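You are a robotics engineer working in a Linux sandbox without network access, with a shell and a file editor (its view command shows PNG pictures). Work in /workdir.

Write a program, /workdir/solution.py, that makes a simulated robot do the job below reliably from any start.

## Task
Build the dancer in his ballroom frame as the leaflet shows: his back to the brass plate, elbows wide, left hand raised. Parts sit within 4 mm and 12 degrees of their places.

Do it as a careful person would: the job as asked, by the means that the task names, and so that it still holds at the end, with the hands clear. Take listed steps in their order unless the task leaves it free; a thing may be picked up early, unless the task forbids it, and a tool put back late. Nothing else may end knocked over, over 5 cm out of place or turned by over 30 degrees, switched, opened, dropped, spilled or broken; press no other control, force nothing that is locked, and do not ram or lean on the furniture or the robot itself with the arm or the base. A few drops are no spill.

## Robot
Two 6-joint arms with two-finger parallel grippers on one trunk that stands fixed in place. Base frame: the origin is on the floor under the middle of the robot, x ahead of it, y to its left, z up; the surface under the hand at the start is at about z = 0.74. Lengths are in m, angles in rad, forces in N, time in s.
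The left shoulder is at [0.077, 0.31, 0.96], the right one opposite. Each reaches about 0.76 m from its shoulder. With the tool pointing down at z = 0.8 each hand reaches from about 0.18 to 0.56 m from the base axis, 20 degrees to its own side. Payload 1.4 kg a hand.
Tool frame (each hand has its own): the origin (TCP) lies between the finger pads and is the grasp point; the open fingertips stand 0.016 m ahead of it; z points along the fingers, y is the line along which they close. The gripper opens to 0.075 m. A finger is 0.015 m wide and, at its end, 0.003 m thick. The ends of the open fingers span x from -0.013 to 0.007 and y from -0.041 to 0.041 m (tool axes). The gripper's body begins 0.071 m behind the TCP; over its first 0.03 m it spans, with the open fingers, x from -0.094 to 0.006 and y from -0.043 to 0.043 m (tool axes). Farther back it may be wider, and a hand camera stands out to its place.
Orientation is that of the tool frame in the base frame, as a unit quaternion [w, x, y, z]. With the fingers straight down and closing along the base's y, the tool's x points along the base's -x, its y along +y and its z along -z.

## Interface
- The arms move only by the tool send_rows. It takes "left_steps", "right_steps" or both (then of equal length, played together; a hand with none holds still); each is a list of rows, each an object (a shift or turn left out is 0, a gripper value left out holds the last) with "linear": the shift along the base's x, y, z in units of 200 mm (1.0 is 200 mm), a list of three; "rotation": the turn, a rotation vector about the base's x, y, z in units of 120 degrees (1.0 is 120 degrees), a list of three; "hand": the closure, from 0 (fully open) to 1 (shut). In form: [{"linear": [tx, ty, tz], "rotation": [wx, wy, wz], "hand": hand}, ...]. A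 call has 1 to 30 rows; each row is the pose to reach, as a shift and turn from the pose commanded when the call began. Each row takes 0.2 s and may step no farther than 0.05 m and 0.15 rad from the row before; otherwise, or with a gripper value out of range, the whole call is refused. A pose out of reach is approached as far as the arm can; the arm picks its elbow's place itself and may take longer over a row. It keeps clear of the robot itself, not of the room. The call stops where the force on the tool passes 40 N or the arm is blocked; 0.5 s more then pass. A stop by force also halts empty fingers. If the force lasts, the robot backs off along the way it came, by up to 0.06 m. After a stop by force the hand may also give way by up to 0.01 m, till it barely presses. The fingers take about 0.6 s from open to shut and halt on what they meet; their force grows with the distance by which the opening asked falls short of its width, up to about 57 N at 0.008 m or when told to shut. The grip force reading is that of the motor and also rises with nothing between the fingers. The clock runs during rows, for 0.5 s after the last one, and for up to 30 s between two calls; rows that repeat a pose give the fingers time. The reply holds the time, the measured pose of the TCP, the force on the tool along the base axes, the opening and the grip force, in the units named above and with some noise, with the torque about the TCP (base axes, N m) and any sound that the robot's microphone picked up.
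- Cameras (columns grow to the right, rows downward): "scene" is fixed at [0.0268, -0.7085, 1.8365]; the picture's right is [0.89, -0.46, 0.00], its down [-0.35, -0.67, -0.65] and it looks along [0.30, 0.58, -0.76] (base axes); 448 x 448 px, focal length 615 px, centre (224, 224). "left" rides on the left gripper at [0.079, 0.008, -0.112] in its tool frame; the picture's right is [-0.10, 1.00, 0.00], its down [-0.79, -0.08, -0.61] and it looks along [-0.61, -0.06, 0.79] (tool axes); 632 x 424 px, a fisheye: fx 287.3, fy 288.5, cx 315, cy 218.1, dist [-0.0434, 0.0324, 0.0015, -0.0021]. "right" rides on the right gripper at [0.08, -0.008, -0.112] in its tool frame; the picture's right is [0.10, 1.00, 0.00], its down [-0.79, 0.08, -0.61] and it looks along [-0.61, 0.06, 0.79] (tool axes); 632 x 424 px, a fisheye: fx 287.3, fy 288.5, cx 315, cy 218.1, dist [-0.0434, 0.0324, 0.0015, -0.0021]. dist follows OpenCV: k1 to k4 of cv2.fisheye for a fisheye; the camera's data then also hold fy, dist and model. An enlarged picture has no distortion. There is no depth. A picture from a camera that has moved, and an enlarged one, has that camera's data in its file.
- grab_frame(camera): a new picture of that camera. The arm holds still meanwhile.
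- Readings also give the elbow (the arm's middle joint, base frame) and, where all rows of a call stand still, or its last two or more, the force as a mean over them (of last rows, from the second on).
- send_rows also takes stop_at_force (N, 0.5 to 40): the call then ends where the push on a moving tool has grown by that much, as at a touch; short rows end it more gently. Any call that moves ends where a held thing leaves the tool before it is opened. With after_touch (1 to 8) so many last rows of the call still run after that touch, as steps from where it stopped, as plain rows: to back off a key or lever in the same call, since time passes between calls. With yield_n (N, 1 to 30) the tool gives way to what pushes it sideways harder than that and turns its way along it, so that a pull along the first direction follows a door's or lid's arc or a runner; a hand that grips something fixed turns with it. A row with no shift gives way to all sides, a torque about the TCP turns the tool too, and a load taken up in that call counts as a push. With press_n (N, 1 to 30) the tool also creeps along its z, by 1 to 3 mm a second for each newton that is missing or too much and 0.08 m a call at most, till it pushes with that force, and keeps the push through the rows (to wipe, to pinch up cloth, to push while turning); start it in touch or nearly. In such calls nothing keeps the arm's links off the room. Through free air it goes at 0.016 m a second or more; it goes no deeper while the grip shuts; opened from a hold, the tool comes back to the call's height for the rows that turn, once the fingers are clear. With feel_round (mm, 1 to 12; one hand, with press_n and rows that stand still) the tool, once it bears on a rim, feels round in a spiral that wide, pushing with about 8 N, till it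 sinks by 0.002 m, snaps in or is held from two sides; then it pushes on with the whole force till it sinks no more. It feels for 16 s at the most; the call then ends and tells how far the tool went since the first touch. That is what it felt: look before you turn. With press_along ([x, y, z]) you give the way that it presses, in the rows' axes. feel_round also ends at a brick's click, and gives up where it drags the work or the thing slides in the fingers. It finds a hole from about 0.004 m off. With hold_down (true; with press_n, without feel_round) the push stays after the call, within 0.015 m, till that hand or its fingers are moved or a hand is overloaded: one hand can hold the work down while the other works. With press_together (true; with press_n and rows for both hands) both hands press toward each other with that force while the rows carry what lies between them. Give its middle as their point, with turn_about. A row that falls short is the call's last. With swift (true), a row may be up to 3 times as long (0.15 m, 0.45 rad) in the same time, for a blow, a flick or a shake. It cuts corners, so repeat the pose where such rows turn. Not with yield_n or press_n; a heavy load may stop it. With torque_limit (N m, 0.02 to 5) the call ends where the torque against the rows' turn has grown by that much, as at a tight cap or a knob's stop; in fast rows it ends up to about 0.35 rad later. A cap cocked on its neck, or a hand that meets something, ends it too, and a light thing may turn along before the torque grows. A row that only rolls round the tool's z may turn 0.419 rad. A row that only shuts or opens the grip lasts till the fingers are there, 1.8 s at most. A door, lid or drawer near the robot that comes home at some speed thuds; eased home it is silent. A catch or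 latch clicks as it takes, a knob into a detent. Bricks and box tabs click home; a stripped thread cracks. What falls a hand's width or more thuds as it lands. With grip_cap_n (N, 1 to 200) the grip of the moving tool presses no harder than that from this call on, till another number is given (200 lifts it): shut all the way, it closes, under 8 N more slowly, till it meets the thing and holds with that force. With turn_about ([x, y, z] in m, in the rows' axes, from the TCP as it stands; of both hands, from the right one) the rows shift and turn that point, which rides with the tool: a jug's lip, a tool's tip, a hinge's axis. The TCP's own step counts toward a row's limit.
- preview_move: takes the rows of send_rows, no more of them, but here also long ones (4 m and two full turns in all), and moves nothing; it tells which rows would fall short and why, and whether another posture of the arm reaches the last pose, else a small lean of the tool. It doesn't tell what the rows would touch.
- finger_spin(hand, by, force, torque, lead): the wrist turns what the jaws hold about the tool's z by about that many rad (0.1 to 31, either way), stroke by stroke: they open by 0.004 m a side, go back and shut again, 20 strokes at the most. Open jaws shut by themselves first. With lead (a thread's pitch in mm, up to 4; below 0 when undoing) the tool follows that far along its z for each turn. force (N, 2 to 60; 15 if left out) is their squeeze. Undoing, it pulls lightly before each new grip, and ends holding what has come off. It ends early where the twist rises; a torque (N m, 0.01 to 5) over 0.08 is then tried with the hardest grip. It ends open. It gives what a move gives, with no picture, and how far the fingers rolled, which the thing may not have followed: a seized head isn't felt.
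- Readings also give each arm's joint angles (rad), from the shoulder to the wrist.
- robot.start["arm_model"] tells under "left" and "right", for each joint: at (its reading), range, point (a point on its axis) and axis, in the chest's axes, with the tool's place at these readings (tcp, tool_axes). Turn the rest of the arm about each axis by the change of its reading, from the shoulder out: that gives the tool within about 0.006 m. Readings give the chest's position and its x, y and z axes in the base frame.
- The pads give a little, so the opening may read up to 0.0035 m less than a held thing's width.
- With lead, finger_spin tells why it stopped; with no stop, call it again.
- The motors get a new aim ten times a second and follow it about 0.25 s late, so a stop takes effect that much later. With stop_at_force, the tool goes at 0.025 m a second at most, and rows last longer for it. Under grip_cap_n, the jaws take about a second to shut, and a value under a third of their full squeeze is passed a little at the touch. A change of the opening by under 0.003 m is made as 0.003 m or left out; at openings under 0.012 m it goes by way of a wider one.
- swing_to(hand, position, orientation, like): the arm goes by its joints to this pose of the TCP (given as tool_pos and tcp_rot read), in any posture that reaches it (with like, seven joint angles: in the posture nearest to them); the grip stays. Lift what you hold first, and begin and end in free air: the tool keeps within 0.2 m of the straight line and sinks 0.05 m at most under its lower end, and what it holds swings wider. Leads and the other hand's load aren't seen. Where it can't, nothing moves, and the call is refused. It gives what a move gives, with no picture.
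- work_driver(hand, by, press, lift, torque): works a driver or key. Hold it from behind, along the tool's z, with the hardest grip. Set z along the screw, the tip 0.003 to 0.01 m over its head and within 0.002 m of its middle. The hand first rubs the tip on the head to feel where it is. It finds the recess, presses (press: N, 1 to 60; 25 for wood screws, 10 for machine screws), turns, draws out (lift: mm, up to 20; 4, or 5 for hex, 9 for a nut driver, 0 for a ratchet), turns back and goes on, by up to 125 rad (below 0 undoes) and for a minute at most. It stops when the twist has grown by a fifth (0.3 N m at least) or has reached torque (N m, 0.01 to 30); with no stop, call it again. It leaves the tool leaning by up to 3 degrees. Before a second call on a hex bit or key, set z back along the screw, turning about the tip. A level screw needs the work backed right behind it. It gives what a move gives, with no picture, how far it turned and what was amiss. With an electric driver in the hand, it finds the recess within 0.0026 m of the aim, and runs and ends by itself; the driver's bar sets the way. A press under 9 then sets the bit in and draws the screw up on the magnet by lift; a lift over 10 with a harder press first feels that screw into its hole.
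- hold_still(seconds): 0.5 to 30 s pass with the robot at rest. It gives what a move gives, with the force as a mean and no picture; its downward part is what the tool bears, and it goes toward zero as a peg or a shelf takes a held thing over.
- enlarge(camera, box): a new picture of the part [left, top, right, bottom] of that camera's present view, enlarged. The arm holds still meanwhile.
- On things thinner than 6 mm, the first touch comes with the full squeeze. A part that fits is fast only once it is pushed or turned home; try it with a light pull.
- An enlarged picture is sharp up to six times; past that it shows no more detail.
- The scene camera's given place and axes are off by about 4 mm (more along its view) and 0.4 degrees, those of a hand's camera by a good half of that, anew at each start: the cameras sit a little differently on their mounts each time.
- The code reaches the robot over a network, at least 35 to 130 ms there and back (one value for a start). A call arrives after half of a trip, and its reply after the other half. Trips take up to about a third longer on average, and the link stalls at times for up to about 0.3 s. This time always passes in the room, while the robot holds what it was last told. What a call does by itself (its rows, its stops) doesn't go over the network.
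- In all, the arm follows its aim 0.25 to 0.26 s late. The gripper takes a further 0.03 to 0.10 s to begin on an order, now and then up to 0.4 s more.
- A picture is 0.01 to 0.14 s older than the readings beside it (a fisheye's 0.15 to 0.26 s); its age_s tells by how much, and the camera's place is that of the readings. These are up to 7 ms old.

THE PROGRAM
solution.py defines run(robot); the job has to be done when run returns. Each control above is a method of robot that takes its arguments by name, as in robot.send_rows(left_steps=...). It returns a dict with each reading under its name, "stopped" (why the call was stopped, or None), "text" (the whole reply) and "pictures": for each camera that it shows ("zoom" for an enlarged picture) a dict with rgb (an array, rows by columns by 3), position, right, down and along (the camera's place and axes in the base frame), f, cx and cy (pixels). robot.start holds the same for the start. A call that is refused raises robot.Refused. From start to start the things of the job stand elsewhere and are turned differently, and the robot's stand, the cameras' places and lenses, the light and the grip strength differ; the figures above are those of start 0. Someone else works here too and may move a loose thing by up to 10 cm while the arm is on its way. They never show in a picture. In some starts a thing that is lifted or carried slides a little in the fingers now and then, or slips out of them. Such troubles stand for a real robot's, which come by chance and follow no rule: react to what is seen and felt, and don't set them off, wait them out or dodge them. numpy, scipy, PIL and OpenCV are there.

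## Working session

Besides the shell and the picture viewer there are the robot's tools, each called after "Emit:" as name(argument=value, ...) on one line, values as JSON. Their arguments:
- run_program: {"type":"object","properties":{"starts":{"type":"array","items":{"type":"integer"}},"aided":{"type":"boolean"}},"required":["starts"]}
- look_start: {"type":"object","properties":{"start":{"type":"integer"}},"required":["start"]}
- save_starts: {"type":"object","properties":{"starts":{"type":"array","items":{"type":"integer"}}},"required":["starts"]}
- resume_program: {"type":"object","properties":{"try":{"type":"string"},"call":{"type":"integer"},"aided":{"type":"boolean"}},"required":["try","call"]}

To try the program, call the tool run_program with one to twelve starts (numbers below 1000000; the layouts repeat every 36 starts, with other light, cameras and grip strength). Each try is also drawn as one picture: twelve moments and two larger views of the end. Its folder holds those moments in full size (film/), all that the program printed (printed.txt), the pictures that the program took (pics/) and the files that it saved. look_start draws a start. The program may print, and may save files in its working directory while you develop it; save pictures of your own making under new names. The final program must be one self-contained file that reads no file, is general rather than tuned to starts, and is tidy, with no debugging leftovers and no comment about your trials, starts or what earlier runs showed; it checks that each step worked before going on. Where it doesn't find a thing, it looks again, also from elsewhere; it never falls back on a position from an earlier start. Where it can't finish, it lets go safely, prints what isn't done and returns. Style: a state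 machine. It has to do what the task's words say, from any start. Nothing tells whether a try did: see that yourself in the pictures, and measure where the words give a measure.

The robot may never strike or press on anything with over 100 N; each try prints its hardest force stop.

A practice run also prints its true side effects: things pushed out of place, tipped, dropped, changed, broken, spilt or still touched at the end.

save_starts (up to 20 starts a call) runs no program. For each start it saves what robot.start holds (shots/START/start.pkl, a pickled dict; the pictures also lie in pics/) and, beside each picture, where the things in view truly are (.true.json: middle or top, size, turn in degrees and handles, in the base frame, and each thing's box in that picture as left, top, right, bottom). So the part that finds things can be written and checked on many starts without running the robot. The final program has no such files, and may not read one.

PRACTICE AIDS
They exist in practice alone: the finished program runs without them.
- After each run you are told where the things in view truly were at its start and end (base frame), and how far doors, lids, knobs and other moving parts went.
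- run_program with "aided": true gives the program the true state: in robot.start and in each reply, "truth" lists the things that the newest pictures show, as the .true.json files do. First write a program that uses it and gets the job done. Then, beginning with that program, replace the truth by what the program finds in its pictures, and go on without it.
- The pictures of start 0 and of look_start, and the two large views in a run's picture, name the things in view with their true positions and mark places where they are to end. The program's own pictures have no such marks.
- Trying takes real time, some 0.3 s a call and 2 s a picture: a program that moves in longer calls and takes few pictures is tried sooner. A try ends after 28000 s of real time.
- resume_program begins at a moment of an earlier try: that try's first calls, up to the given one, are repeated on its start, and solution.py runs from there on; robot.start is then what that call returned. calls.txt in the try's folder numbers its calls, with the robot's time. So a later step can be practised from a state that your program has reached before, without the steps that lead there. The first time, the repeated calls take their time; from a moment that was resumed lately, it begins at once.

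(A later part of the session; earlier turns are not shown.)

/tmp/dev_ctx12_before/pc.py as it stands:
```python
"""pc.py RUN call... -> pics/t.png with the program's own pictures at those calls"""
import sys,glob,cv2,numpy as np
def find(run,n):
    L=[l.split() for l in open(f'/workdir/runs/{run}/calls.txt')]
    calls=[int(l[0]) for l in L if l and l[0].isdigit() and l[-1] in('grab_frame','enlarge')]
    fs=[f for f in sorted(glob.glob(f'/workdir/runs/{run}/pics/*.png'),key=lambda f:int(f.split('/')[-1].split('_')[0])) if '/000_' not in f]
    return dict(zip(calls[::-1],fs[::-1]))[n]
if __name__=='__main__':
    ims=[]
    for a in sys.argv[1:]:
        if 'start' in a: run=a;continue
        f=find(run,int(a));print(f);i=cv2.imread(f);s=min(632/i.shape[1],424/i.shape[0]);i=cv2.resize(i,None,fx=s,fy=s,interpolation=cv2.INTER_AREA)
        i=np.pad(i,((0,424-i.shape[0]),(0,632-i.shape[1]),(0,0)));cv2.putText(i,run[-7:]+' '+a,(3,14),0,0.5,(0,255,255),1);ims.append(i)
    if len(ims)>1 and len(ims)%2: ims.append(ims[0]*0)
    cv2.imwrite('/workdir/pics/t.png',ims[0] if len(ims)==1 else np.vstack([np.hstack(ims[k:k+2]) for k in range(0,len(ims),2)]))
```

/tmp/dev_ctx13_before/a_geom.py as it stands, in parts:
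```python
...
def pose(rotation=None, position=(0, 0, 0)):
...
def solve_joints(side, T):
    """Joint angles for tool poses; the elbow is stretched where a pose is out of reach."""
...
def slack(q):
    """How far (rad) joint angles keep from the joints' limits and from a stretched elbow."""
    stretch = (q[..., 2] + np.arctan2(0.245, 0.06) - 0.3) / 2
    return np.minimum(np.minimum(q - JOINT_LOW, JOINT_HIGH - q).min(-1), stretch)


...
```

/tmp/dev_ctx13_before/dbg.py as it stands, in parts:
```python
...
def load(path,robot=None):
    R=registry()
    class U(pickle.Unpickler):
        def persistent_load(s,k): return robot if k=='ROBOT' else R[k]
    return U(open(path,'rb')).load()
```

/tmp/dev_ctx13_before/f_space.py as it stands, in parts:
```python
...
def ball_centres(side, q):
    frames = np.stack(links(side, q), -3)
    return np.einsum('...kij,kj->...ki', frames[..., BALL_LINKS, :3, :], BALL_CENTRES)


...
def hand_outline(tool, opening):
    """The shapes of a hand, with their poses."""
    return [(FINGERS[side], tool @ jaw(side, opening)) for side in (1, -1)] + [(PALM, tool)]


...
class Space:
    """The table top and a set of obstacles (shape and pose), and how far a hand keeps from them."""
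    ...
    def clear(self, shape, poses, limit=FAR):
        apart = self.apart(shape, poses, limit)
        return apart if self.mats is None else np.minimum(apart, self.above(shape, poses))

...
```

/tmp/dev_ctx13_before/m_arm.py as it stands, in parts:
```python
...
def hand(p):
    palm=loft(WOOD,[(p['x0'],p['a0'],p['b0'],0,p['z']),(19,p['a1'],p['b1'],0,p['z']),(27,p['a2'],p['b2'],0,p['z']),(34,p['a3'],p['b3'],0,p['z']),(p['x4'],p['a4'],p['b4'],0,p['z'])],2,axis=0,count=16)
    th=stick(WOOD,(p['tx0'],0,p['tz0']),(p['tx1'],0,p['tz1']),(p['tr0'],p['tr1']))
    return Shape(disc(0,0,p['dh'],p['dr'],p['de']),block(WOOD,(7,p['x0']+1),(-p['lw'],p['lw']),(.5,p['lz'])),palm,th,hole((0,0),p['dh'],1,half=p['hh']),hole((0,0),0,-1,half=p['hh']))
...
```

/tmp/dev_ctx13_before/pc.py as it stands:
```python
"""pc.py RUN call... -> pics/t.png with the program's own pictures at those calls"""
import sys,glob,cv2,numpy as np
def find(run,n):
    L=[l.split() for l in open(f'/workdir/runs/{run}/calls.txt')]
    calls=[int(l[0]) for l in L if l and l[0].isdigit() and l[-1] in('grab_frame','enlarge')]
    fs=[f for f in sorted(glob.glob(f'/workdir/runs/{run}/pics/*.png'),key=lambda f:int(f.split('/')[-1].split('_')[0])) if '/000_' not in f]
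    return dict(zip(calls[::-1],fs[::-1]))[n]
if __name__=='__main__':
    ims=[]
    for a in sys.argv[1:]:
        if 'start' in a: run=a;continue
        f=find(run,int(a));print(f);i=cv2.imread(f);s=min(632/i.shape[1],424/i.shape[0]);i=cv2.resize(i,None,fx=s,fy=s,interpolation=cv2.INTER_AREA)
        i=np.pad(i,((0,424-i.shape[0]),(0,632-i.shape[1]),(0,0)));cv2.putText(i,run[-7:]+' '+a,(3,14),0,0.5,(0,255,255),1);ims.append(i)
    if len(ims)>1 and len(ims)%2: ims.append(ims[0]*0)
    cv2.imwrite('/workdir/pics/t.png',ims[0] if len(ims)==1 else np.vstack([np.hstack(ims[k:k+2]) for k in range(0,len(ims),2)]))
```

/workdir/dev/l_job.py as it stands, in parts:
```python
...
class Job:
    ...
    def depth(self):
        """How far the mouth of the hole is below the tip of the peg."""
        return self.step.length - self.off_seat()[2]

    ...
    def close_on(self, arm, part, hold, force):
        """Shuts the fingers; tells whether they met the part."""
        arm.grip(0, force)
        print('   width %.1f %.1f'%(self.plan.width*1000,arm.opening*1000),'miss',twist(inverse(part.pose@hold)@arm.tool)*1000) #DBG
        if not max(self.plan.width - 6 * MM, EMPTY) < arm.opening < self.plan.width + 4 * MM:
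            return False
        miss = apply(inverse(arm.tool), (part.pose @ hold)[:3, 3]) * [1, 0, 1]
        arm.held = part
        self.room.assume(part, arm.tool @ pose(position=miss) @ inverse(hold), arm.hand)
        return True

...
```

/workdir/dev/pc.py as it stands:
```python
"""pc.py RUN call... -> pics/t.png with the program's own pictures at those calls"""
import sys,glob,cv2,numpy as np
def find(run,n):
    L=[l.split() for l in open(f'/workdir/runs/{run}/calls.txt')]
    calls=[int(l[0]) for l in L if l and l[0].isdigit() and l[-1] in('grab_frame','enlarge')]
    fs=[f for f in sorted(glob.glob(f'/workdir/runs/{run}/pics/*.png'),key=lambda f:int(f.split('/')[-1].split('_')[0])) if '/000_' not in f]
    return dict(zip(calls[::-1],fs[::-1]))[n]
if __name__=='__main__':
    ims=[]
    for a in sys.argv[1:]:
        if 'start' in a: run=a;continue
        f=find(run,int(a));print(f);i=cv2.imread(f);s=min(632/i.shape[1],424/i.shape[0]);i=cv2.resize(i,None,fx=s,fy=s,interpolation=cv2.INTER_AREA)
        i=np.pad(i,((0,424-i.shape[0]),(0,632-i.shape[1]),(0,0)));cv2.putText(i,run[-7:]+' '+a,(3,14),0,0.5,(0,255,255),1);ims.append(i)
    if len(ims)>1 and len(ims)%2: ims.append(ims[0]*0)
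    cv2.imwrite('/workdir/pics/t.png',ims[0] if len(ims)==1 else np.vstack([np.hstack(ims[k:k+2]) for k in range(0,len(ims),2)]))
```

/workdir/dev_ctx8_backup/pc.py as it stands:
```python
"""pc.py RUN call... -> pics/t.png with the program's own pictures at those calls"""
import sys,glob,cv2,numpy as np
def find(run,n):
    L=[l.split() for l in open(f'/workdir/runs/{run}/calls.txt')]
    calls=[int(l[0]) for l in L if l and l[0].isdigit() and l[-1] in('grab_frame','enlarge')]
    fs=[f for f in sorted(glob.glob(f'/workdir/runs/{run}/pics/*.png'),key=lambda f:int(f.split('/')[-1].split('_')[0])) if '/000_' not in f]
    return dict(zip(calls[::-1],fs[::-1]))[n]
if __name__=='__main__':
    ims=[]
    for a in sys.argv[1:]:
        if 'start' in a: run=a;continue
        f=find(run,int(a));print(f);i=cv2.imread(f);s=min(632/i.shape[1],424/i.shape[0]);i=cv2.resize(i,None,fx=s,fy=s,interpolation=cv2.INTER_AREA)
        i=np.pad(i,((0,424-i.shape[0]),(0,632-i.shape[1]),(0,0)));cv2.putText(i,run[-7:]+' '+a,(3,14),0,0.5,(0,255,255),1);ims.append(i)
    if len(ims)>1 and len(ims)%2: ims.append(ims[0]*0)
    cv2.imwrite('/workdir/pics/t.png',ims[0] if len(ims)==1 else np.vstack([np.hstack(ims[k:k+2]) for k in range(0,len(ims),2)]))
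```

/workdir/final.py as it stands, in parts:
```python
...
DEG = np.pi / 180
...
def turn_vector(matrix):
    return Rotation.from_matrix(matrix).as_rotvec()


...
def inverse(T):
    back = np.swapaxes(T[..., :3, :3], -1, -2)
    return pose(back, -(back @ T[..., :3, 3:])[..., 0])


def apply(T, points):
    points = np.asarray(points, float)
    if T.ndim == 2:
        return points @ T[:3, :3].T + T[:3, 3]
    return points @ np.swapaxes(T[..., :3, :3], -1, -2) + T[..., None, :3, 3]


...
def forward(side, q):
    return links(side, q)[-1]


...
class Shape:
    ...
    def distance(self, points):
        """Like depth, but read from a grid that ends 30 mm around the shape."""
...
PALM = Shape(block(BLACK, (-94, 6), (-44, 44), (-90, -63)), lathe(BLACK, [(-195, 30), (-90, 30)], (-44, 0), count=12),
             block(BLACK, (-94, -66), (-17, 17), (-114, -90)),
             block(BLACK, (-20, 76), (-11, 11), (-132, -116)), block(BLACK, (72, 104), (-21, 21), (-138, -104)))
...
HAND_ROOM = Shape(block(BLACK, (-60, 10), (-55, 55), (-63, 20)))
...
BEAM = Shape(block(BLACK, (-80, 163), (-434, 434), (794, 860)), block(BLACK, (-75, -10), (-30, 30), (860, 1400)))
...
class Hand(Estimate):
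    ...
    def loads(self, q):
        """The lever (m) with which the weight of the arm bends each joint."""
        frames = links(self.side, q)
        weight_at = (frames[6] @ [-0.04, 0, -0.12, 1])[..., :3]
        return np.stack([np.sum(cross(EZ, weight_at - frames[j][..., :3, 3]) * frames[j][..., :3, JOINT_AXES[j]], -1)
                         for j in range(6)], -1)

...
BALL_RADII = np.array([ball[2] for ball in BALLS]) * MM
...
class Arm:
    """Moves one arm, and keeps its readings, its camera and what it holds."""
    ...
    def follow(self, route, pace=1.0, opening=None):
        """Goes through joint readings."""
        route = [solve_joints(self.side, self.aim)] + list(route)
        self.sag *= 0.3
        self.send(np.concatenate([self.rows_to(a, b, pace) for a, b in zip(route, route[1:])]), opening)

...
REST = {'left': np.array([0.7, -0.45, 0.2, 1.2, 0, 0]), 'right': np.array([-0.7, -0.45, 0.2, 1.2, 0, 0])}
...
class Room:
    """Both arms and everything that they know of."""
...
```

```bash
cd /workdir && python dev/pc.py 038_start18 1942 1951 1995 2016 && cd dev && python - <<'EOF'
from l_job import *
import json,pc
np.set_printoptions(precision=3,suppress=True,linewidth=200)
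j0=json.load(open('/workdir/runs/038_start18/pics/000_right.json'));print(j0)
for n in (1942,1951,1995,2004,2016):
    f=pc.find('038_start18',n);j=json.load(open(f[:-4]+'.json'));print(n,f[-14:],j['position'],j['along'])
EOF
grep -n "def slack" -A12 e_belief.py a_geom.py f_space.py; grep -n "LIMIT\|RANGE" [a-l]_*.py | head
```

```text
/workdir/runs/038_start18/pics/2018_right.png
/workdir/runs/038_start18/pics/2027_right.png
/workdir/runs/038_start18/pics/2072_right.png
/workdir/runs/038_start18/pics/2093_right.png
{'position': [0.2228, -0.2621, 1.1388], 'right': [-0.0978, 0.9952, 0.0081], 'down': [0.7843, 0.0721, 0.6162], 'along': [0.6127, 0.0666, -0.7875], 'f': 287.3, 'cx': 315.0, 'cy': 218.1, 'fy': 288.5, 'dist': [-0.0434, 0.0324, 0.0015, -0.0021], 'model': 'fisheye', 'age_s': 0.198}
1942 2018_right.png [0.0915, 0.1306, 1.0414] [0.9299, 0.3204, 0.1808]
1951 2027_right.png [0.084, 0.1308, 1.0422] [0.9262, 0.3386, 0.1654]
1995 2072_right.png [0.0788, 0.1213, 1.0577] [0.9245, 0.3674, 0.1012]
2004 2081_right.png [0.0769, 0.1222, 1.0551] [0.9245, 0.3734, 0.0768]
2016 2093_right.png [0.0715, 0.1261, 1.0507] [0.9258, 0.3694, 0.0807]
a_geom.py:156:def slack(q):
a_geom.py-157-    """How far (rad) joint angles keep from the joints' limits and from a stretched elbow."""
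a_geom.py-158-    stretch = (q[..., 2] + np.arctan2(0.245, 0.06) - 0.3) / 2
a_geom.py-159-    return np.minimum(np.minimum(q - JOINT_LOW, JOINT_HIGH - q).min(-1), stretch)
a_geom.py-160-
a_geom.py-161-
a_geom.py-162-def jacobian(side, q, point):
a_geom.py-163-    """Motion (shift, then turn) of a point that rides on the hand, for each joint."""
a_geom.py-164-    frames = links(side, q)
a_geom.py-165-    axes = np.array([frames[j][:3, JOINT_AXES[j]] for j in range(6)])
a_geom.py-166-    origins = np.array([frames[j][:3, 3] for j in range(6)])
a_geom.py-167-    return np.vstack([cross(axes, point - origins).T, axes.T])
```

View /workdir/pics/t.png

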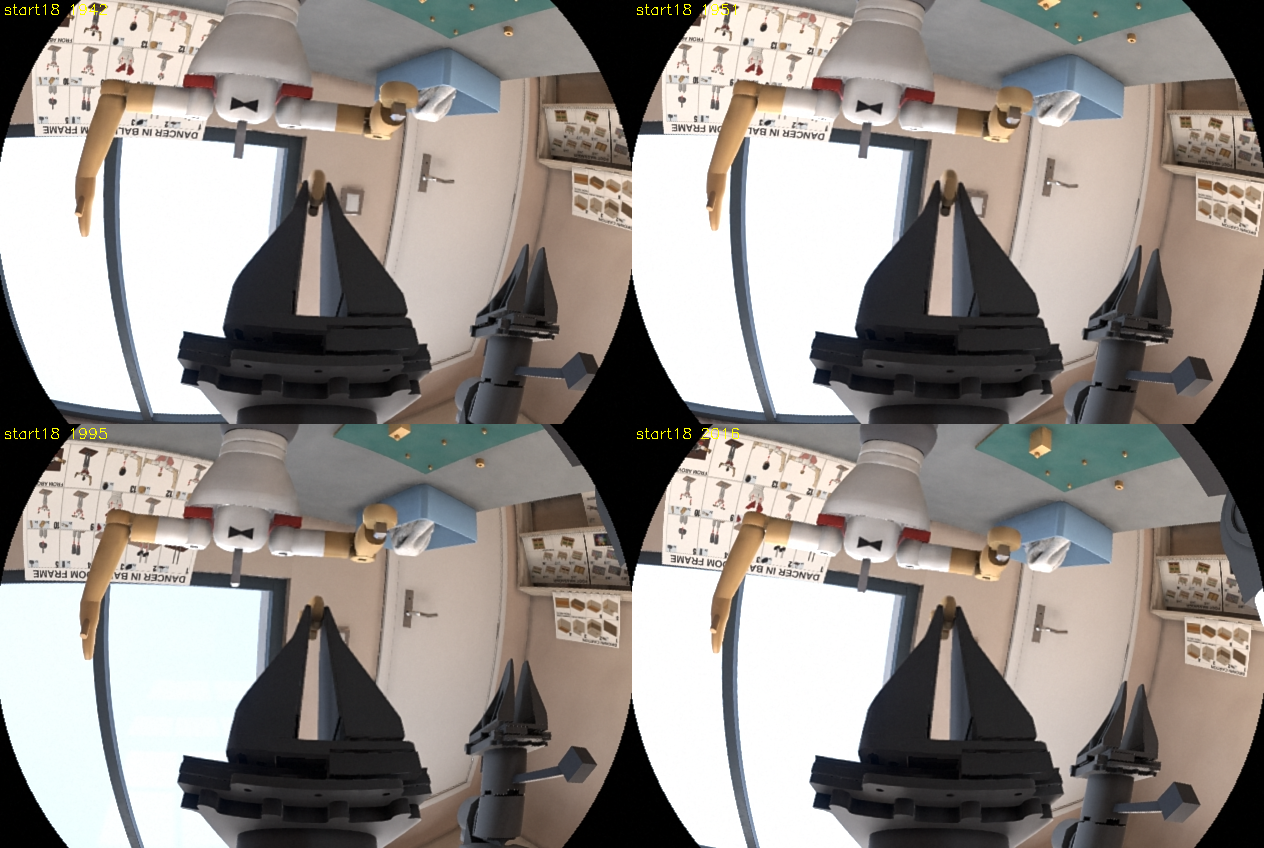

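```bash
cd /workdir/dev && grep -n "BEAM" [a-l]_*.py; cat f_space.py; sed -n 120,167p a_geom.py; python - <<'EOF'
from l_job import *
import json,pc,pickle
np.set_printoptions(precision=3,suppress=True,linewidth=200)
def cam(j): return pose(np.array([j['right'],j['down'],j['along']]).T,j['position'])
mount=pose(np.array([[0.10,1,0],[-.79,.08,-.61],[-.61,.06,.79]]).T,[0.08,-0.008,-0.112])
S=Space([(BEAM,np.eye(4))])
for n in (1942,1948,1951,1995,2001,2004,2016):
    f=pc.find('038_start18',n);j=json.load(open(f[:-4]+'.json'))
    if 'model' not in j: continue
    T=cam(j)@np.linalg.inv(mount);u,s,v=np.linalg.svd(T[:3,:3]);T[:3,:3]=u@v
    q=solve_joints('right',T)
    print(n,T[:3,3],T[:3,2],'q',q,'slack',slack(q),'clear',[round(float(S.clear(s,X[None])[0]),3) for s,X in hand_outline(T,0.008)],BEAM.distance(ball_centres('right',q)).round(3))
EOF
```

```text
d_parts.py:127:BEAM = Shape(block(BLACK, (-80, 163), (-434, 434), (794, 860)), block(BLACK, (-75, -10), (-30, 30), (860, 1400)))
f_space.py:103:BODY = Space([(BEAM, np.eye(4))])
h_room.py:41:        self.beam = Thing('beam', BEAM, np.eye(4))
j_find.py:73:            picture.explain([(BEAM, np.eye(4))], TABLE_HEIGHT)
from e_belief import *


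# ---------------------------------------------------------------- free space

FAR = 25 * MM
BALL_LINKS = np.array([ball[0] for ball in BALLS])
BALL_CENTRES = np.array([[*np.multiply(ball[1], MM), 1] for ball in BALLS])
BALL_RADII = np.array([ball[2] for ball in BALLS]) * MM
BALL_SHAPES = [Shape(lathe(BLACK, [(-r, r * 0.4), (-r * 0.5, r * 0.9), (r * 0.5, r * 0.9), (r, r * 0.4)], count=8))
               for r in BALL_RADII / MM]


def ball_centres(side, q):
    frames = np.stack(links(side, q), -3)
    return np.einsum('...kij,kj->...ki', frames[..., BALL_LINKS, :3, :], BALL_CENTRES)


def jaw(side, opening):
    """The pose of a finger in its tool's axes."""
    return pose(position=np.multiply.outer(side * np.asarray(opening) / 2, EY))


def hand_outline(tool, opening):
    """The shapes of a hand, with their poses."""
    return [(FINGERS[side], tool @ jaw(side, opening)) for side in (1, -1)] + [(PALM, tool)]


def beside(points, T, half):
    """How far points lie beside a level rectangle (negative over it)."""
    return (np.abs((points[..., :2] - T[:2, 3]) @ T[:2, :2]) - half).max(-1)


class Space:
    """The table top and a set of obstacles (shape and pose), and how far a hand keeps from them."""

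    def __init__(self, obstacles, mats=None, plinth=None, balls=None):
        self.mats, self.plinth, self.balls = mats, plinth, balls
        self.bundles = np.concatenate([apply(T, shape.cloud()) for shape, T in obstacles]).astype(np.float32)
        self.centres = (self.bundles.min(1) + self.bundles.max(1)) / 2
        self.radii = np.linalg.norm(self.bundles - self.centres[:, None], axis=-1).max(1)
        self.tree = None

    def off_mats(self, points):
        return np.minimum(*[beside(points, T, MAT_HALF) for T in self.mats])

    def ground(self, points, border=2 * MM):
        """The height of the table, mat or plinth under points."""
        on_plinth = self.plinth is not None and beside(points, self.plinth, PLINTH_HALF) < -3 * MM
        return TABLE_HEIGHT + np.maximum(MAT_HEIGHT * (self.off_mats(points) < border), PLINTH_HEIGHT * on_plinth)

    def above(self, shape, poses):
        """How high a shape keeps above the ground."""
        points = apply(poses, shape.hull)
        return (points[..., 2] - self.ground(points)).min(-1)

    def apart(self, shape, poses, limit=FAR):
        """The distance between a shape, in each of its poses, and the obstacles."""
        out = np.full(len(poses), limit)
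        for first in range(0, len(poses), 100):
            back = inverse(poses[first:first + 100]).astype(np.float32)
            outside = (np.abs(apply(back, self.centres) - shape.middle) - shape.half).max(-1)
            which, bundle = np.nonzero(outside < self.radii + limit)
            if len(which):
                local = self.bundles[bundle] @ back[which, :3, :3].transpose(0, 2, 1) + back[which, None, :3, 3]
                np.minimum.at(out, first + which, shape.distance(local).min(1))
        return out

    def clear(self, shape, poses, limit=FAR):
        apart = self.apart(shape, poses, limit)
        return apart if self.mats is None else np.minimum(apart, self.above(shape, poses))

    def hand_clear(self, tools, opening, limit=FAR):
        """The clearance of a hand. Its body has to keep farther off than its fingers, which may come close to the table."""
        jaws = [(SOLID_FINGERS[side], tools @ jaw(side, opening)) for side in (1, -1)]
        out = np.full(len(tools), limit)
        if self.mats is not None:
            out = np.min([out, self.above(PALM, tools) - 4 * MM] + [2.5 * self.above(*finger) + 0.5 * MM for finger in jaws], 0)
        for shape, poses, margin in [(*finger, 0) for finger in jaws] + [(PALM, tools, 4 * MM)]:
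            k = out > -5 * MM
            out[k] = np.minimum(out[k], self.apart(shape, poses[k], limit + margin) - margin)
        return out

    def arm_clear(self, hand, tools, others=None):
        """The clearance of an arm's links from the room, of links and hand from the balls of the other arm,
        and of the hand from the robot's body, which the robot reckons by its readings."""
        others = self.balls if others is None else others
        self.tree = self.tree or cKDTree(self.bundles.reshape(-1, 3)[::2])
        balls = ball_centres(hand.side, solve_joints(hand.side, tools))
        centres, radii = balls[:, 3:], BALL_RADII[3:]
        apart = np.minimum(self.tree.query(centres, distance_upper_bound=0.1)[0], centres[..., 2] - TABLE_HEIGHT - MAT_HEIGHT)
        out = (apart - radii).min(1) - 8 * MM
        if others is not None:
            links_apart = np.linalg.norm(centres[:, :, None] - others, axis=-1) - radii[:, None] - BALL_RADII
            local = apply(inverse(tools), others)
            hand_apart = np.minimum(PALM.depth(local), HAND_ROOM.depth(local)) - BALL_RADII
            out = np.minimum(out, np.minimum(links_apart.min((1, 2)), hand_apart.min(1)) - 15 * MM)
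        own = apply(inverse(tools), balls[:, :5])
        body = 2.5 * (BODY.apart(PALM, forward(hand.side, hand.joints(tools, rough=True))) - 13 * MM)
        return np.min([out, body, (np.minimum(PALM.depth(own), HAND_ROOM.depth(own)) - BALL_RADII[:5]).min(1)], 0)


BODY = Space([(BEAM, np.eye(4))])

def links(side, q):
    """Poses of the six links and of the tool for joint angles of shape (..., 6)."""
    q = np.asarray(q, float)
    T = pose(position=BASE[side])
    out = []
    for j in range(6):
        T = T @ pose(about(JOINT_AXES[j], q[..., j]), JOINT_OFFSETS[j])
        out.append(T)
    return out + [T @ FLANGE_TO_TOOL]


def forward(side, q):
    return links(side, q)[-1]


def solve_joints(side, T):
    """Joint angles for tool poses; the elbow is stretched where a pose is out of reach."""
    flange = T @ inverse(FLANGE_TO_TOOL)
    wrist = flange[..., :3, 3] - BASE[side]
    base = np.arctan2(wrist[..., 1], wrist[..., 0])
    R = about(2, -base) @ flange[..., :3, :3]
    pitch = np.arctan2(-R[..., 2, 0], R[..., 0, 0])
    pitch = np.where(pitch < -2, pitch + 2 * np.pi, pitch)
    yaw = np.arcsin(np.clip(R[..., 1, 0], -1, 1))
    roll = np.arctan2(-R[..., 1, 2], R[..., 1, 1])
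    r = np.hypot(wrist[..., 0], wrist[..., 1]) - 0.02 - 0.074 * np.cos(pitch)
    z = wrist[..., 2] + 0.074 * np.sin(pitch)
    upper, fore = 0.264, np.hypot(0.245, 0.06)
    cosine = (r * r + z * z - upper ** 2 - fore ** 2) / (2 * upper * fore)
    bend = np.arccos(np.clip(cosine, -1, 1))
    shoulder = np.arctan2(r, z) - np.arctan2(fore * np.sin(bend), upper + fore * np.cos(bend))
    elbow = bend - np.arctan2(0.245, 0.06)
    return np.stack([base, shoulder, elbow, pitch - shoulder - elbow, yaw, roll], -1)


def slack(q):
    """How far (rad) joint angles keep from the joints' limits and from a stretched elbow."""
    stretch = (q[..., 2] + np.arctan2(0.245, 0.06) - 0.3) / 2
    return np.minimum(np.minimum(q - JOINT_LOW, JOINT_HIGH - q).min(-1), stretch)


def jacobian(side, q, point):
    """Motion (shift, then turn) of a point that rides on the hand, for each joint."""
    frames = links(side, q)
    axes = np.array([frames[j][:3, JOINT_AXES[j]] for j in range(6)])
    origins = np.array([frames[j][:3, 3] for j in range(6)])
    return np.vstack([cross(axes, point - origins).T, axes.T])
1942 [0.221 0.175 1.061] [ 0.847  0.269 -0.458] q [ 1.48   0.481 -0.406  0.849 -0.96   0.887] slack 0.3121629084154838 clear [0.025, 0.025, 0.025] [0.045 0.1   0.154 0.195 0.162 0.13  0.108 0.096 0.096 0.096 0.106 0.158 0.114]
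1951 [0.212 0.178 1.06 ] [ 0.839  0.272 -0.471] q [ 1.495  0.504 -0.448  0.896 -0.955  0.893] slack 0.29149041536308484 clear [0.025, 0.025, 0.025] [0.045 0.1   0.154 0.184 0.152 0.119 0.097 0.085 0.096 0.096 0.096 0.158 0.114]
1995 [0.207 0.172 1.067] [ 0.788  0.318 -0.528] q [ 1.479  0.452 -0.425  0.911 -0.856  0.906] slack 0.30262128085756024 clear [0.025, 0.025, 0.025] [0.045 0.1   0.154 0.195 0.162 0.141 0.119 0.085 0.096 0.096 0.106 0.147 0.106]
2004 [0.205 0.174 1.061] [ 0.789  0.278 -0.547] q [ 1.487  0.525 -0.535  1.021 -0.868  0.908] slack 0.24775717272054268 clear [0.025, 0.025, 0.025] [0.045 0.1   0.154 0.184 0.152 0.119 0.097 0.085 0.096 0.096 0.106 0.158 0.114]
2016 [0.2   0.177 1.057] [ 0.795  0.268 -0.544] q [ 1.502  0.553 -0.565  1.048 -0.887  0.928] slack 0.23278153623706313 clear [0.025, 0.025, 0.025] [0.045 0.1   0.154 0.184 0.152 0.108 0.097 0.085 0.085 0.096 0.096 0.169 0.125]
```

```bash
cd /workdir && cat > solution.py <<'EOF'
import sys;sys.path.insert(0,'/workdir/dev')
from l_job import *
def run(robot):
    np.set_printoptions(precision=3,suppress=True,linewidth=200)
    R=Room(robot);L,A=R.arms
    L.follow([REST['left']])
    q=np.array([1.48,0.481,-0.406,0.849,-0.96,0.887])
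    A.follow([np.array([0.7,-0.2,0.0,0.9,-0.5,0.5]),q+[-0.15,-0.2,0.1,0,0,0]])
    def preview(qs,name):
        part=forward('right',np.array(qs))
        turns=turn_vector(part[:,:3,:3]@A.aim[:3,:3].T)/(120*DEG);shifts=(part[:,:3,3]-A.aim[:3,3])/0.2
        r=robot.preview_move(right_steps=[dict(linear=s.tolist(),rotation=t.tolist()) for s,t in zip(shifts,turns)])
        print(name,r['text'][:500])
    preview([q],'q')
    for j in range(6):
        for s in (1,-1):
            d=np.zeros(6);d[j]=s*0.05
            preview([q+d*k for k in range(0,5)],f'j{j} {s}')
    rock=Arm.ROCKING*[1,3,1,1,1,1]
    print(A.hand.loads(q))
    for qq in (q,np.array([1.502,0.553,-0.565,1.048,-0.887,0.928])):
        rock=Arm.ROCKING*[1,max(A.hand.loads(qq)[1],0.24),1,1,1,1]
        preview([qq,qq+rock,qq-rock],'rock')
EOF
```

```text
(no output)
```

Emit:
run_program(starts=[18], aided=true)

```text
start 18: the program ran to its end; ended at 8 s after 17 calls; force stops 0; side effects: none; picture: runs/039_start18/film.png
truly, at the start (base frame, m): figure plinth middle [0.274, 0.137, 0.822], turned 96.0 degrees; toy shoe middle [0.208, 0.345, 0.755], turned 174.0 degrees; toy shoe middle [0.216, 0.009, 0.747], turned -85.0 degrees; pelvis block middle [0.452, 0.303, 0.785], turned 135.0 degrees; chest block middle [0.451, -0.059, 0.795], turned -7.0 degrees; waist ring middle [0.225, 0.508, 0.75], turned 131.0 degrees; waist ring middle [0.18, -0.129, 0.752], turned 30.0 degrees; left scapula middle [0.357, 0.328, 0.775], turned -90.0 degrees; right scapula middle [0.357, -0.068, 0.775], turned -90.0 degrees; upper arm middle [0.272, 0.29, 0.757], turned -56.0 degrees; upper arm middle [0.288, -0.077, 0.757], turned -90.0 degrees; raised forearm middle [0.401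, 0.41, 0.777], turned -39.0 degrees; level forearm middle [0.329, -0.268, 0.749], turned 78.0 degrees; raised hand middle [0.307, 0.358, 0.766], turned 35.0 degrees; level hand middle [0.398, -0.241, 0.752], turned -73.0 degrees; neck ring middle [0.359, 0.528, 0.745], turned -106.0 degrees
truly, at the end (base frame, m): figure plinth middle [0.274, 0.137, 0.822], turned 96.0 degrees; toy shoe middle [0.208, 0.345, 0.755], turned 174.0 degrees; toy shoe middle [0.216, 0.009, 0.747], turned -85.0 degrees; pelvis block middle [0.452, 0.303, 0.785], turned 135.0 degrees; chest block middle [0.451, -0.059, 0.795], turned -7.0 degrees; waist ring middle [0.225, 0.508, 0.75], turned 131.0 degrees; waist ring middle [0.18, -0.129, 0.752], turned 30.0 degrees; left scapula middle [0.357, 0.328, 0.775], turned -90.0 degrees; right scapula middle [0.357, -0.068, 0.775], turned -90.0 degrees; upper arm middle [0.272, 0.29, 0.757], turned -56.0 degrees; upper arm middle [0.288, -0.077, 0.757], turned -90.0 degrees; raised forearm middle [0.401, 0.41, 0.777], turned -39.0 degrees; level forearm middle [0.329, -0.268, 0.749], turned 78.0 degrees; raised hand middle [0.307, 0.358, 0.766], turned 35.0 degrees; level hand middle [0.398, -0.241, 0.752], turned -73.0 degrees; neck ring middle [0.359, 0.528, 0.745], turned -106.0 degrees
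q every row is in reach
j0 1 right hand would fall short: row 2, 3, 4, 5 (row 2: the arm would meet the other arm; short by 0.014 m and 0.035 rad; no clear posture reaches the last pose from here; it does with the tool turned by [0.105, 0.052, 0.227] rad about the base axes)
j0 -1 every row is in reach
j1 1 every row is in reach
j1 -1 every row is in reach
j2 1 every row is in reach
j2 -1 every row is in reach
j3 1 every row is in reach
j3 -1 every row is in reach
j4 1 every row is in reach
j4 -1 every row is in reach
j5 1 every row is in reach
j5 -1 every row is in reach
[ 0.     0.431  0.309  0.06   0.029 -0.   ]
rock every row is in reach
rock right hand would fall short: row 2 (row 2: the arm would meet the other arm; short by 0.011 m and 0.017 rad; another posture of the arm reaches the last pose)
```

```bash
cd /workdir && cp final.py solution.py; cd dev; grep -n "BALLS\|HAND_ROOM\|^PALM\|^RAILS" -A2 d_parts.py | cut -c1-260; python - <<'EOF'
from l_job import *
np.set_printoptions(precision=3,suppress=True,linewidth=200)
others=ball_centres('left',REST['left']);print(others,BALL_RADII)
for q in ([1.495,0.481,-0.406,0.849,-0.96,0.887],[1.48,0.481,-0.406,0.849,-0.96,0.887],[1.502,0.553,-0.565,1.048,-0.887,0.928]):
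    q=np.array(q);T=forward('right',q);b=ball_centres('right',q)
    local=apply(inverse(T),others)
    print('palm',PALM.depth(local)-BALL_RADII,'\nroom',HAND_ROOM.depth(local)-BALL_RADII,'\nlinks',(np.linalg.norm(b[3:,None]-others,axis=-1)-BALL_RADII[3:,None]-BALL_RADII).min(0),'\nlocal',local[:5])
EOF
```

```text
121:PALM = Shape(block(BLACK, (-94, 6), (-44, 44), (-90, -63)), lathe(BLACK, [(-195, 30), (-90, 30)], (-44, 0), count=12),
122-             block(BLACK, (-94, -66), (-17, 17), (-114, -90)),
123-             block(BLACK, (-20, 76), (-11, 11), (-132, -116)), block(BLACK, (72, 104), (-21, 21), (-138, -104)))
124:RAILS = Shape(block(BLACK, (-94, 7), (-62, 62), (-92, -62)))
125:HAND_ROOM = Shape(block(BLACK, (-60, 10), (-55, 55), (-63, 20)))
126-WIDEST, EMPTY = 75 * MM, 0.7 * MM    # the fingers' openings
127-BEAM = Shape(block(BLACK, (-80, 163), (-434, 434), (794, 860)), block(BLACK, (-75, -10), (-30, 30), (860, 1400)))
--
129:BALLS = [(0, (0, 0, -60), 50), (1, (0, 0, 0), 55), (1, (0, 0, 65), 45), (1, (0, 0, 130), 45), (1, (0, 0, 195), 48),
130-         (2, (0, 0, 0), 55), (2, (20, 0, 50), 50), (2, (80, 0, 60), 45), (2, (135, 0, 60), 42), (2, (190, 0, 60), 42),
131-         (3, (0, 0, 0), 45), (3, (74, 0, 65), 45), (3, (35, 0, 40), 40)]
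[[ 0.06   0.3    0.9  ]
 [ 0.075  0.313  0.96 ]
 [ 0.054  0.295  1.019]
 [ 0.032  0.276  1.077]
 [ 0.01   0.258  1.136]
 [-0.013  0.239  1.198]
 [-0.007  0.243  1.251]
 [ 0.035  0.279  1.276]
 [ 0.076  0.314  1.289]
 [ 0.117  0.348  1.303]
 [ 0.158  0.382  1.316]
 [ 0.231  0.444  1.294]
 [ 0.198  0.416  1.311]] [0.05  0.055 0.045 0.045 0.048 0.055 0.05  0.045 0.042 0.042 0.045 0.045 0.04 ]
palm [0.082 0.079 0.067 0.059 0.048 0.048 0.062 0.084 0.096 0.118 0.137 0.173 0.162] 
room [0.142 0.075 0.056 0.048 0.071 0.117 0.141 0.111 0.085 0.107 0.126 0.162 0.151] 
links [0.243 0.186 0.139 0.088 0.045 0.023 0.029 0.037 0.062 0.098 0.139 0.211 0.184] 
local [[ 0.202  0.153 -0.021]
 [ 0.14   0.164 -0.032]
 [ 0.1    0.156 -0.082]
 [ 0.059  0.148 -0.132]
 [ 0.019  0.14  -0.182]]
palm [0.084 0.084 0.07  0.061 0.051 0.051 0.062 0.092 0.099 0.122 0.141 0.179 0.167] 
room [0.146 0.08  0.059 0.05  0.078 0.125 0.148 0.119 0.088 0.111 0.13  0.168 0.156] 
links [0.244 0.187 0.141 0.091 0.05  0.03  0.035 0.041 0.063 0.098 0.138 0.209 0.182] 
local [[ 0.206  0.155 -0.028]
 [ 0.145  0.167 -0.039]
 [ 0.104  0.159 -0.089]
 [ 0.063  0.15  -0.139]
 [ 0.023  0.142 -0.189]]
palm [0.088 0.068 0.068 0.058 0.045 0.045 0.052 0.087 0.084 0.104 0.121 0.157 0.146] 
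room [0.124 0.058 0.057 0.047 0.061 0.111 0.14  0.114 0.083 0.093 0.125 0.154 0.152] 
links [0.241 0.183 0.136 0.083 0.04  0.017 0.022 0.028 0.053 0.09  0.131 0.204 0.177] 
local [[ 0.184  0.159  0.007]
 [ 0.123  0.167 -0.01 ]
 [ 0.088  0.157 -0.064]
 [ 0.053  0.147 -0.118]
 [ 0.018  0.137 -0.172]]
```

```bash
cd /workdir && python - <<'EOF'
L=[l.split() for l in open('runs/038_start21/calls.txt')]
out=[];prev=0
for l in L[100:520]:
    t=float(l[1]);k=l[3][:4]
    if k=='send': out.append(f'S{t-prev:.1f}')
    elif k=='enla': out.append(f'e{l[0]}')
    elif k=='grab': out.append('g')
    prev=t
print(' '.join(out))
EOF
```

```text
g e102 e103 e104 S2.7 g e108 e109 e110 e111 S2.1 g e115 e116 e117 e118 S2.6 g e122 S2.8 g e126 e127 S2.8 g e131 S2.0 g e135 e136 S3.2 g e140 S2.4 g S1.8 g S3.2 g e150 S2.5 g S34.2 S2.7 g e158 e159 e160 e161 S3.6 g e165 e166 S2.6 g e170 e171 e172 e173 S2.8 g e177 e178 e179 e180 S3.4 g e184 e185 S2.9 g e189 e190 e191 S3.0 g e195 e196 S3.4 g e200 e201 e202 e203 S2.1 g e207 e208 S2.4 g e212 e213 e214 S2.2 g e218 S2.2 g e222 S3.6 g e226 e227 S3.3 g e231 S2.4 g S3.4 S2.4 g e239 e240 e241 e242 S2.4 g e246 e247 e248 e249 S3.2 g e253 e254 e255 e256 e257 S2.4 g e261 e262 e263 S2.3 g e267 e268 e269 S3.1 g e273 e274 e275 e276 e277 S3.0 g e281 e282 e283 S3.2 g e287 e288 S3.7 g e292 e293 S2.8 g e297 e298 e299 S3.8 g e303 S3.0 g e307 S2.4 g S3.2 g e314 e315 S2.4 g e319 S31.2 S5.5 g S3.3 S4.9 g e328 e329 S4.0 e332 e333 S3.3 S3.8 S1.2 S1.1 S4.2 S4.6 S3.8 S23.1 S3.9 g S3.4 S4.6 g e349 e350 S5.1 S4.0 S3.0 g e356 e357 e358 S2.2 g e362 e363 e364 S2.4 g e368 e369 S3.2 g e373 e374 S2.1 g S2.8 g e381 S2.5 g e385 S2.1 g S2.4 g S32.7 S3.2 g e396 e397 e398 S2.3 g e402 e403 e404 S2.5 g e408 e409 e410 S3.2 g e414 e415 e416 e417 S3.2 g e421 e422 S3.0 g e426 e427 e428 S3.7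 g e432 e433 S3.2 g e437 e438 e439 e440 e441 S2.7 g e445 e446 S2.7 g e450 e451 S3.1 g e455 e456 S2.4 g e460 S2.5 g e464 S2.7 g S2.4 g S4.6 S2.5 g e475 e476 e477 e478 e479 S2.7 g e483 e484 e485 S1.9 g e489 e490 e491 e492 S2.4 g e496 e497 e498 S3.0 g e502 e503 S3.1 g e507 e508 e509 e510 S2.9 g e514 e515 e516 S3.5 g e520
```

```bash
cd /workdir && python - <<'EOF'
L=[l.split() for l in open('runs/038_start21/calls.txt')]
out=[];prev=0
for l in L[520:900]:
    t=float(l[1]);k=l[3][:4]
    if k=='send': out.append(f'S{t-prev:.1f}')
    elif k=='enla': out.append(f'e{l[0]}')
    elif k=='grab': out.append('g')
    prev=t
print(' '.join(out))
EOF
python dev/pc.py 038_start21 328 329 332 333 349 350
```

```text
e521 e522 e523 S2.2 g e527 e528 e529 S3.1 g S3.9 g e536 S3.1 g e540 e541 S1.8 g e545 e546 S3.0 g S2.7 g e553 S31.0 S6.4 g S4.9 g e561 e562 S4.1 e565 e566 S3.2 S3.8 S1.0 S1.0 S3.9 S4.5 S3.7 S14.1 S6.4 g S3.7 S3.1 S3.2 S3.8 g e584 e585 S4.3 e588 e589 S3.3 S3.1 S3.2 S4.0 S1.0 S1.0 S3.9 S3.1 S3.4 S6.5 S15.9 S5.7 g S3.7 S4.2 g e608 e609 S4.9 S5.7 S3.0 g e615 e616 S1.9 g e620 e621 e622 S2.4 g e626 e627 S3.2 g e631 e632 S2.2 g e636 S2.4 g S5.1 g e643 S2.4 g S29.4 S3.4 g e651 e652 e653 S3.0 g e657 e658 e659 e660 S3.6 g e664 e665 e666 e667 S2.0 g e671 e672 e673 e674 e675 S2.0 g e679 e680 e681 e682 S3.0 g e686 e687 S3.6 g e691 e692 e693 S2.4 g e697 e698 e699 S2.5 g e703 e704 e705 S2.8 g e709 e710 S1.8 g e714 e715 S4.3 g e719 S2.4 g e723 S2.2 g e727 S2.0 g S4.5 S2.3 g e735 e736 e737 e738 S2.8 g e742 e743 e744 S3.0 g e748 e749 e750 S2.6 g e754 e755 e756 S2.0 g e760 e761 e762 S2.3 g e766 e767 S2.8 g e771 e772 e773 e774 S2.7 g e778 e779 e780 S3.6 g e784 e785 S2.8 g e789 S2.6 g e793 e794 e795 S2.9 g e799 e800 e801 S3.1 g S3.4 g e808 S3.2 g S31.0 S4.6 g S3.5 S3.2 S3.2 S3.9 g e822 e823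 S4.3 e826 e827 S3.8 S1.0 S4.4 e832 e833 S5.9 S5.3 g S3.4 S2.2 S6.3 g S3.5 e845 e846 S4.0 S3.2 e850 e851 S3.9 S1.4 S0.9 S4.2 e857 e858 S5.3 g S3.6 S3.1 g e866 e867 S3.5 e870 e871 S3.4 e874 e875 S4.4 e878 e879 S0.9 S4.0 S4.0 S3.9 S4.0 S4.0 S4.0 S3.2 e889 e890 S1.3 S4.0 e894 e895 S16.8 S1.0 S4.1 S4.4
/workdir/runs/038_start21/pics/361_zoom.png
/workdir/runs/038_start21/pics/362_zoom.png
/workdir/runs/038_start21/pics/366_zoom.png
/workdir/runs/038_start21/pics/367_zoom.png
/workdir/runs/038_start21/pics/385_zoom.png
/workdir/runs/038_start21/pics/386_zoom.png
```

View /workdir/pics/t.png

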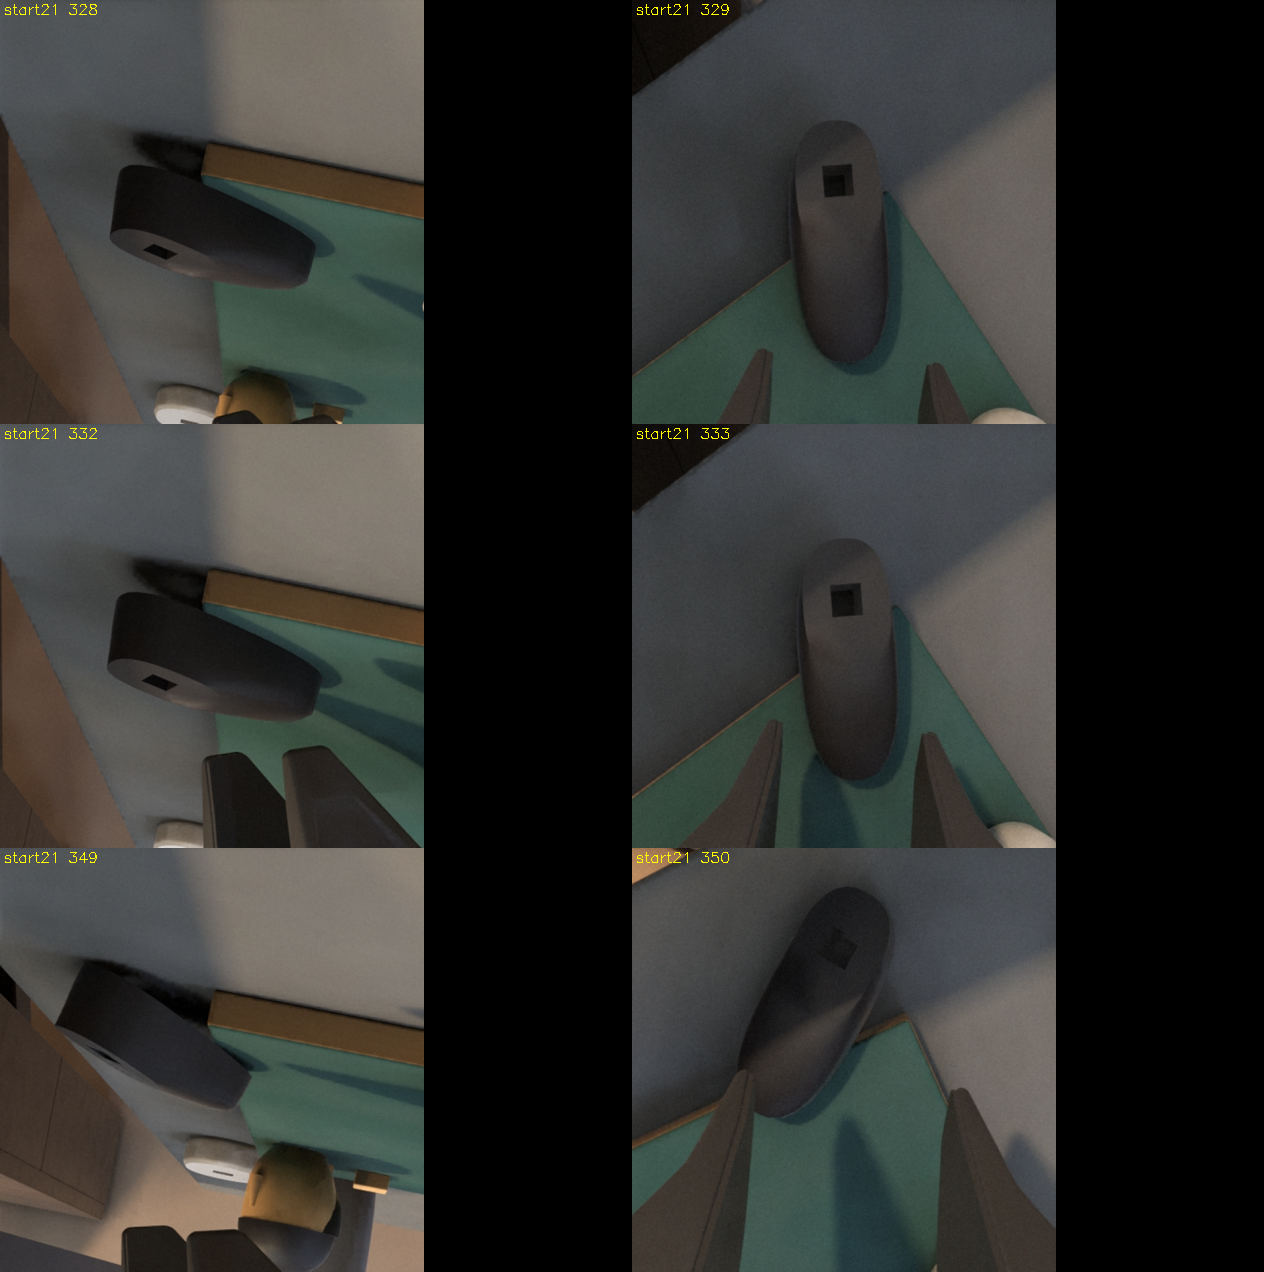

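```bash
cd /workdir && python - <<'EOF'
for s in (24,19):
    L=[l.split() for l in open(f'runs/038_start{s}/calls.txt')]
    out=[];prev=0
    for l in L[140:420]:
        t=float(l[1]);k=l[3][:4]
        if k=='send': out.append(f'S{t-prev:.1f}')
        elif k=='enla': out.append(f'e{l[0]}')
        elif k=='grab': out.append('g')
        prev=t
    print(s,' '.join(out))
EOF
python dev/pc.py 038_start21 565 566 588 589 608 609; grep -n "'shoe'" -A6 dev/d_parts.py | cut -c1-220 | head -20
```

```text
24 g S2.2 g e146 S3.1 g S2.7 g S3.0 g S31.1 S5.3 S4.6 g S3.5 S5.7 g e165 e166 S4.2 e169 e170 S3.3 S3.9 S1.0 S4.2 e176 e177 S4.2 g S3.7 S3.3 g e185 e186 S3.5 e189 e190 S3.5 e193 e194 S4.5 e197 e198 S1.0 S4.0 S4.1 S4.0 S4.2 S4.1 S4.1 S4.0 S3.6 S3.3 e210 e211 S1.9 S4.4 e215 S6.5 S1.4 S3.8 g S3.4 S2.7 g e225 e226 S4.1 e229 e230 S4.1 S1.0 S1.1 S4.2 S3.0 S6.9 S3.0 S3.4 g S3.4 S7.7 g e245 e246 S4.2 e249 e250 S3.3 S3.8 S1.1 S4.2 e256 e257 S7.2 S7.0 S3.5 g S3.8 S4.6 g e267 e268 S3.5 e271 e272 S3.6 e275 e276 S4.8 e279 e280 S1.1 S4.0 S4.1 S4.0 S4.1 S4.0 S4.0 S4.1 S3.7 S3.2 e292 e293 S1.7 S4.0 e297 e298 S22.7 S0.9 S7.4 S4.2 g S3.8 S5.5 g e309 e310 S4.0 e313 e314 S4.0 S1.0 S4.3 e319 e320 S7.3 S1.2 S7.0 S5.1 g S3.5 S3.3 S5.0 g e332 e333 S3.6 e336 e337 S3.6 e340 e341 S4.8 e344 e345 S1.0 S4.0 S4.1 S4.1 S4.1 S4.0 S4.0 S4.1 S3.5 S3.2 e357 e358 S1.7 S4.2 e362 e363 S4.2 S3.6 g S3.7 S3.5 S5.5 g e373 e374 S4.1 e377 e378 S3.9 S1.1 S4.2 e383 e384 S5.1 g e388 e389 S4.9 S3.3 S4.0 g S3.4 S3.2 S3.4 g e400 e401 S3.6 e404 e405 S3.5 e408 e409 S4.5 S2.1 S2.2 S2.0 S2.1 S2.3 S2.2 e418 e419 S1.5
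19 e141 S2.1 g S3.3 g e148 S3.0 g S3.8 g S31.1 S3.2 g S3.3 S5.8 g e163 e164 S4.1 e167 e168 S4.1 S0.9 S4.2 e173 e174 S6.0 S5.1 g S3.3 S2.0 S0.8 S3.0 S2.3 g e186 e187 S2.7 g e191 S2.1 g e195 e196 S2.6 g e200 S2.7 g e204 S5.6 S3.9 g e209 e210 S2.0 g e214 e215 S2.3 g e219 e220 S1.9 g S2.1 g S2.6 g e230 S24.3 S2.1 g e235 e236 e237 e238 S2.8 g e242 e243 e244 S3.4 g e248 e249 S2.0 g e253 e254 e255 e256 S2.9 g e260 e261 S3.8 g e265 e266 e267 e268 S3.1 g e272 e273 S3.4 g e277 S2.9 g e281 e282 e283 S2.8 g e287 e288 e289 S2.4 g e293 e294 S3.4 g e298 e299 S3.0 g e303 S2.0 g e307 S2.1 g e311 S4.8 S2.1 g e316 e317 e318 S2.2 g e322 e323 e324 e325 S2.4 g e329 e330 e331 S2.5 g e335 e336 e337 S3.0 g e341 e342 e343 e344 S2.2 g e348 e349 e350 S3.0 g e354 e355 e356 S3.6 g e360 e361 S2.8 g e365 e366 e367 e368 e369 S2.6 g e373 e374 S3.8 g e378 S3.9 g e382 S2.7 g e386 S4.2 g S2.3 g e393 S31.1 S3.1 S5.9 g S3.4 S3.6 g e403 e404 S4.0 e407 e408 S3.8 S1.5 S4.2 e413 e414 S7.0 S6.9 S3.1 g S3.4
/workdir/runs/038_start21/pics/609_zoom.png
/workdir/runs/038_start21/pics/610_zoom.png
/workdir/runs/038_start21/pics/634_zoom.png
/workdir/runs/038_start21/pics/635_zoom.png
/workdir/runs/038_start21/pics/655_zoom.png
/workdir/runs/038_start21/pics/656_zoom.png
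27:    'shoe': Shape(
28-        loft(BLACK, [(0, 10.2, 25.6, 0, 12.85), (5, 10.5, 25.6, 0, 12.85), (9, 10.25, 25.1, 0, 12.7),
29-                     (14, 9, 14.1, 0, 2.15)], 2.6, count=28), *bore(14)),
30-    'shin': Shape(lathe(GREY, [(0, 7.9), (17, 9.05), (32, 10.3), (45, 10.4), (58, 9.05)], count=20), *bore(58)),
31-    'thigh': Shape(lathe(GREY, [(0, 9.65), (18, 11.9), (32, 12.75), (46, 13.45), (59, 12.6)], count=20), *bore(59)),
32-    'pelvis': Shape(
33-        loft(GREY, [(0, 28.3, 14.7), (6, 31, 18), (14, 31.2, 18.55), (22, 29.1, 18.1), (30, 24.55, 16.1)], 2.64, count=28),
```

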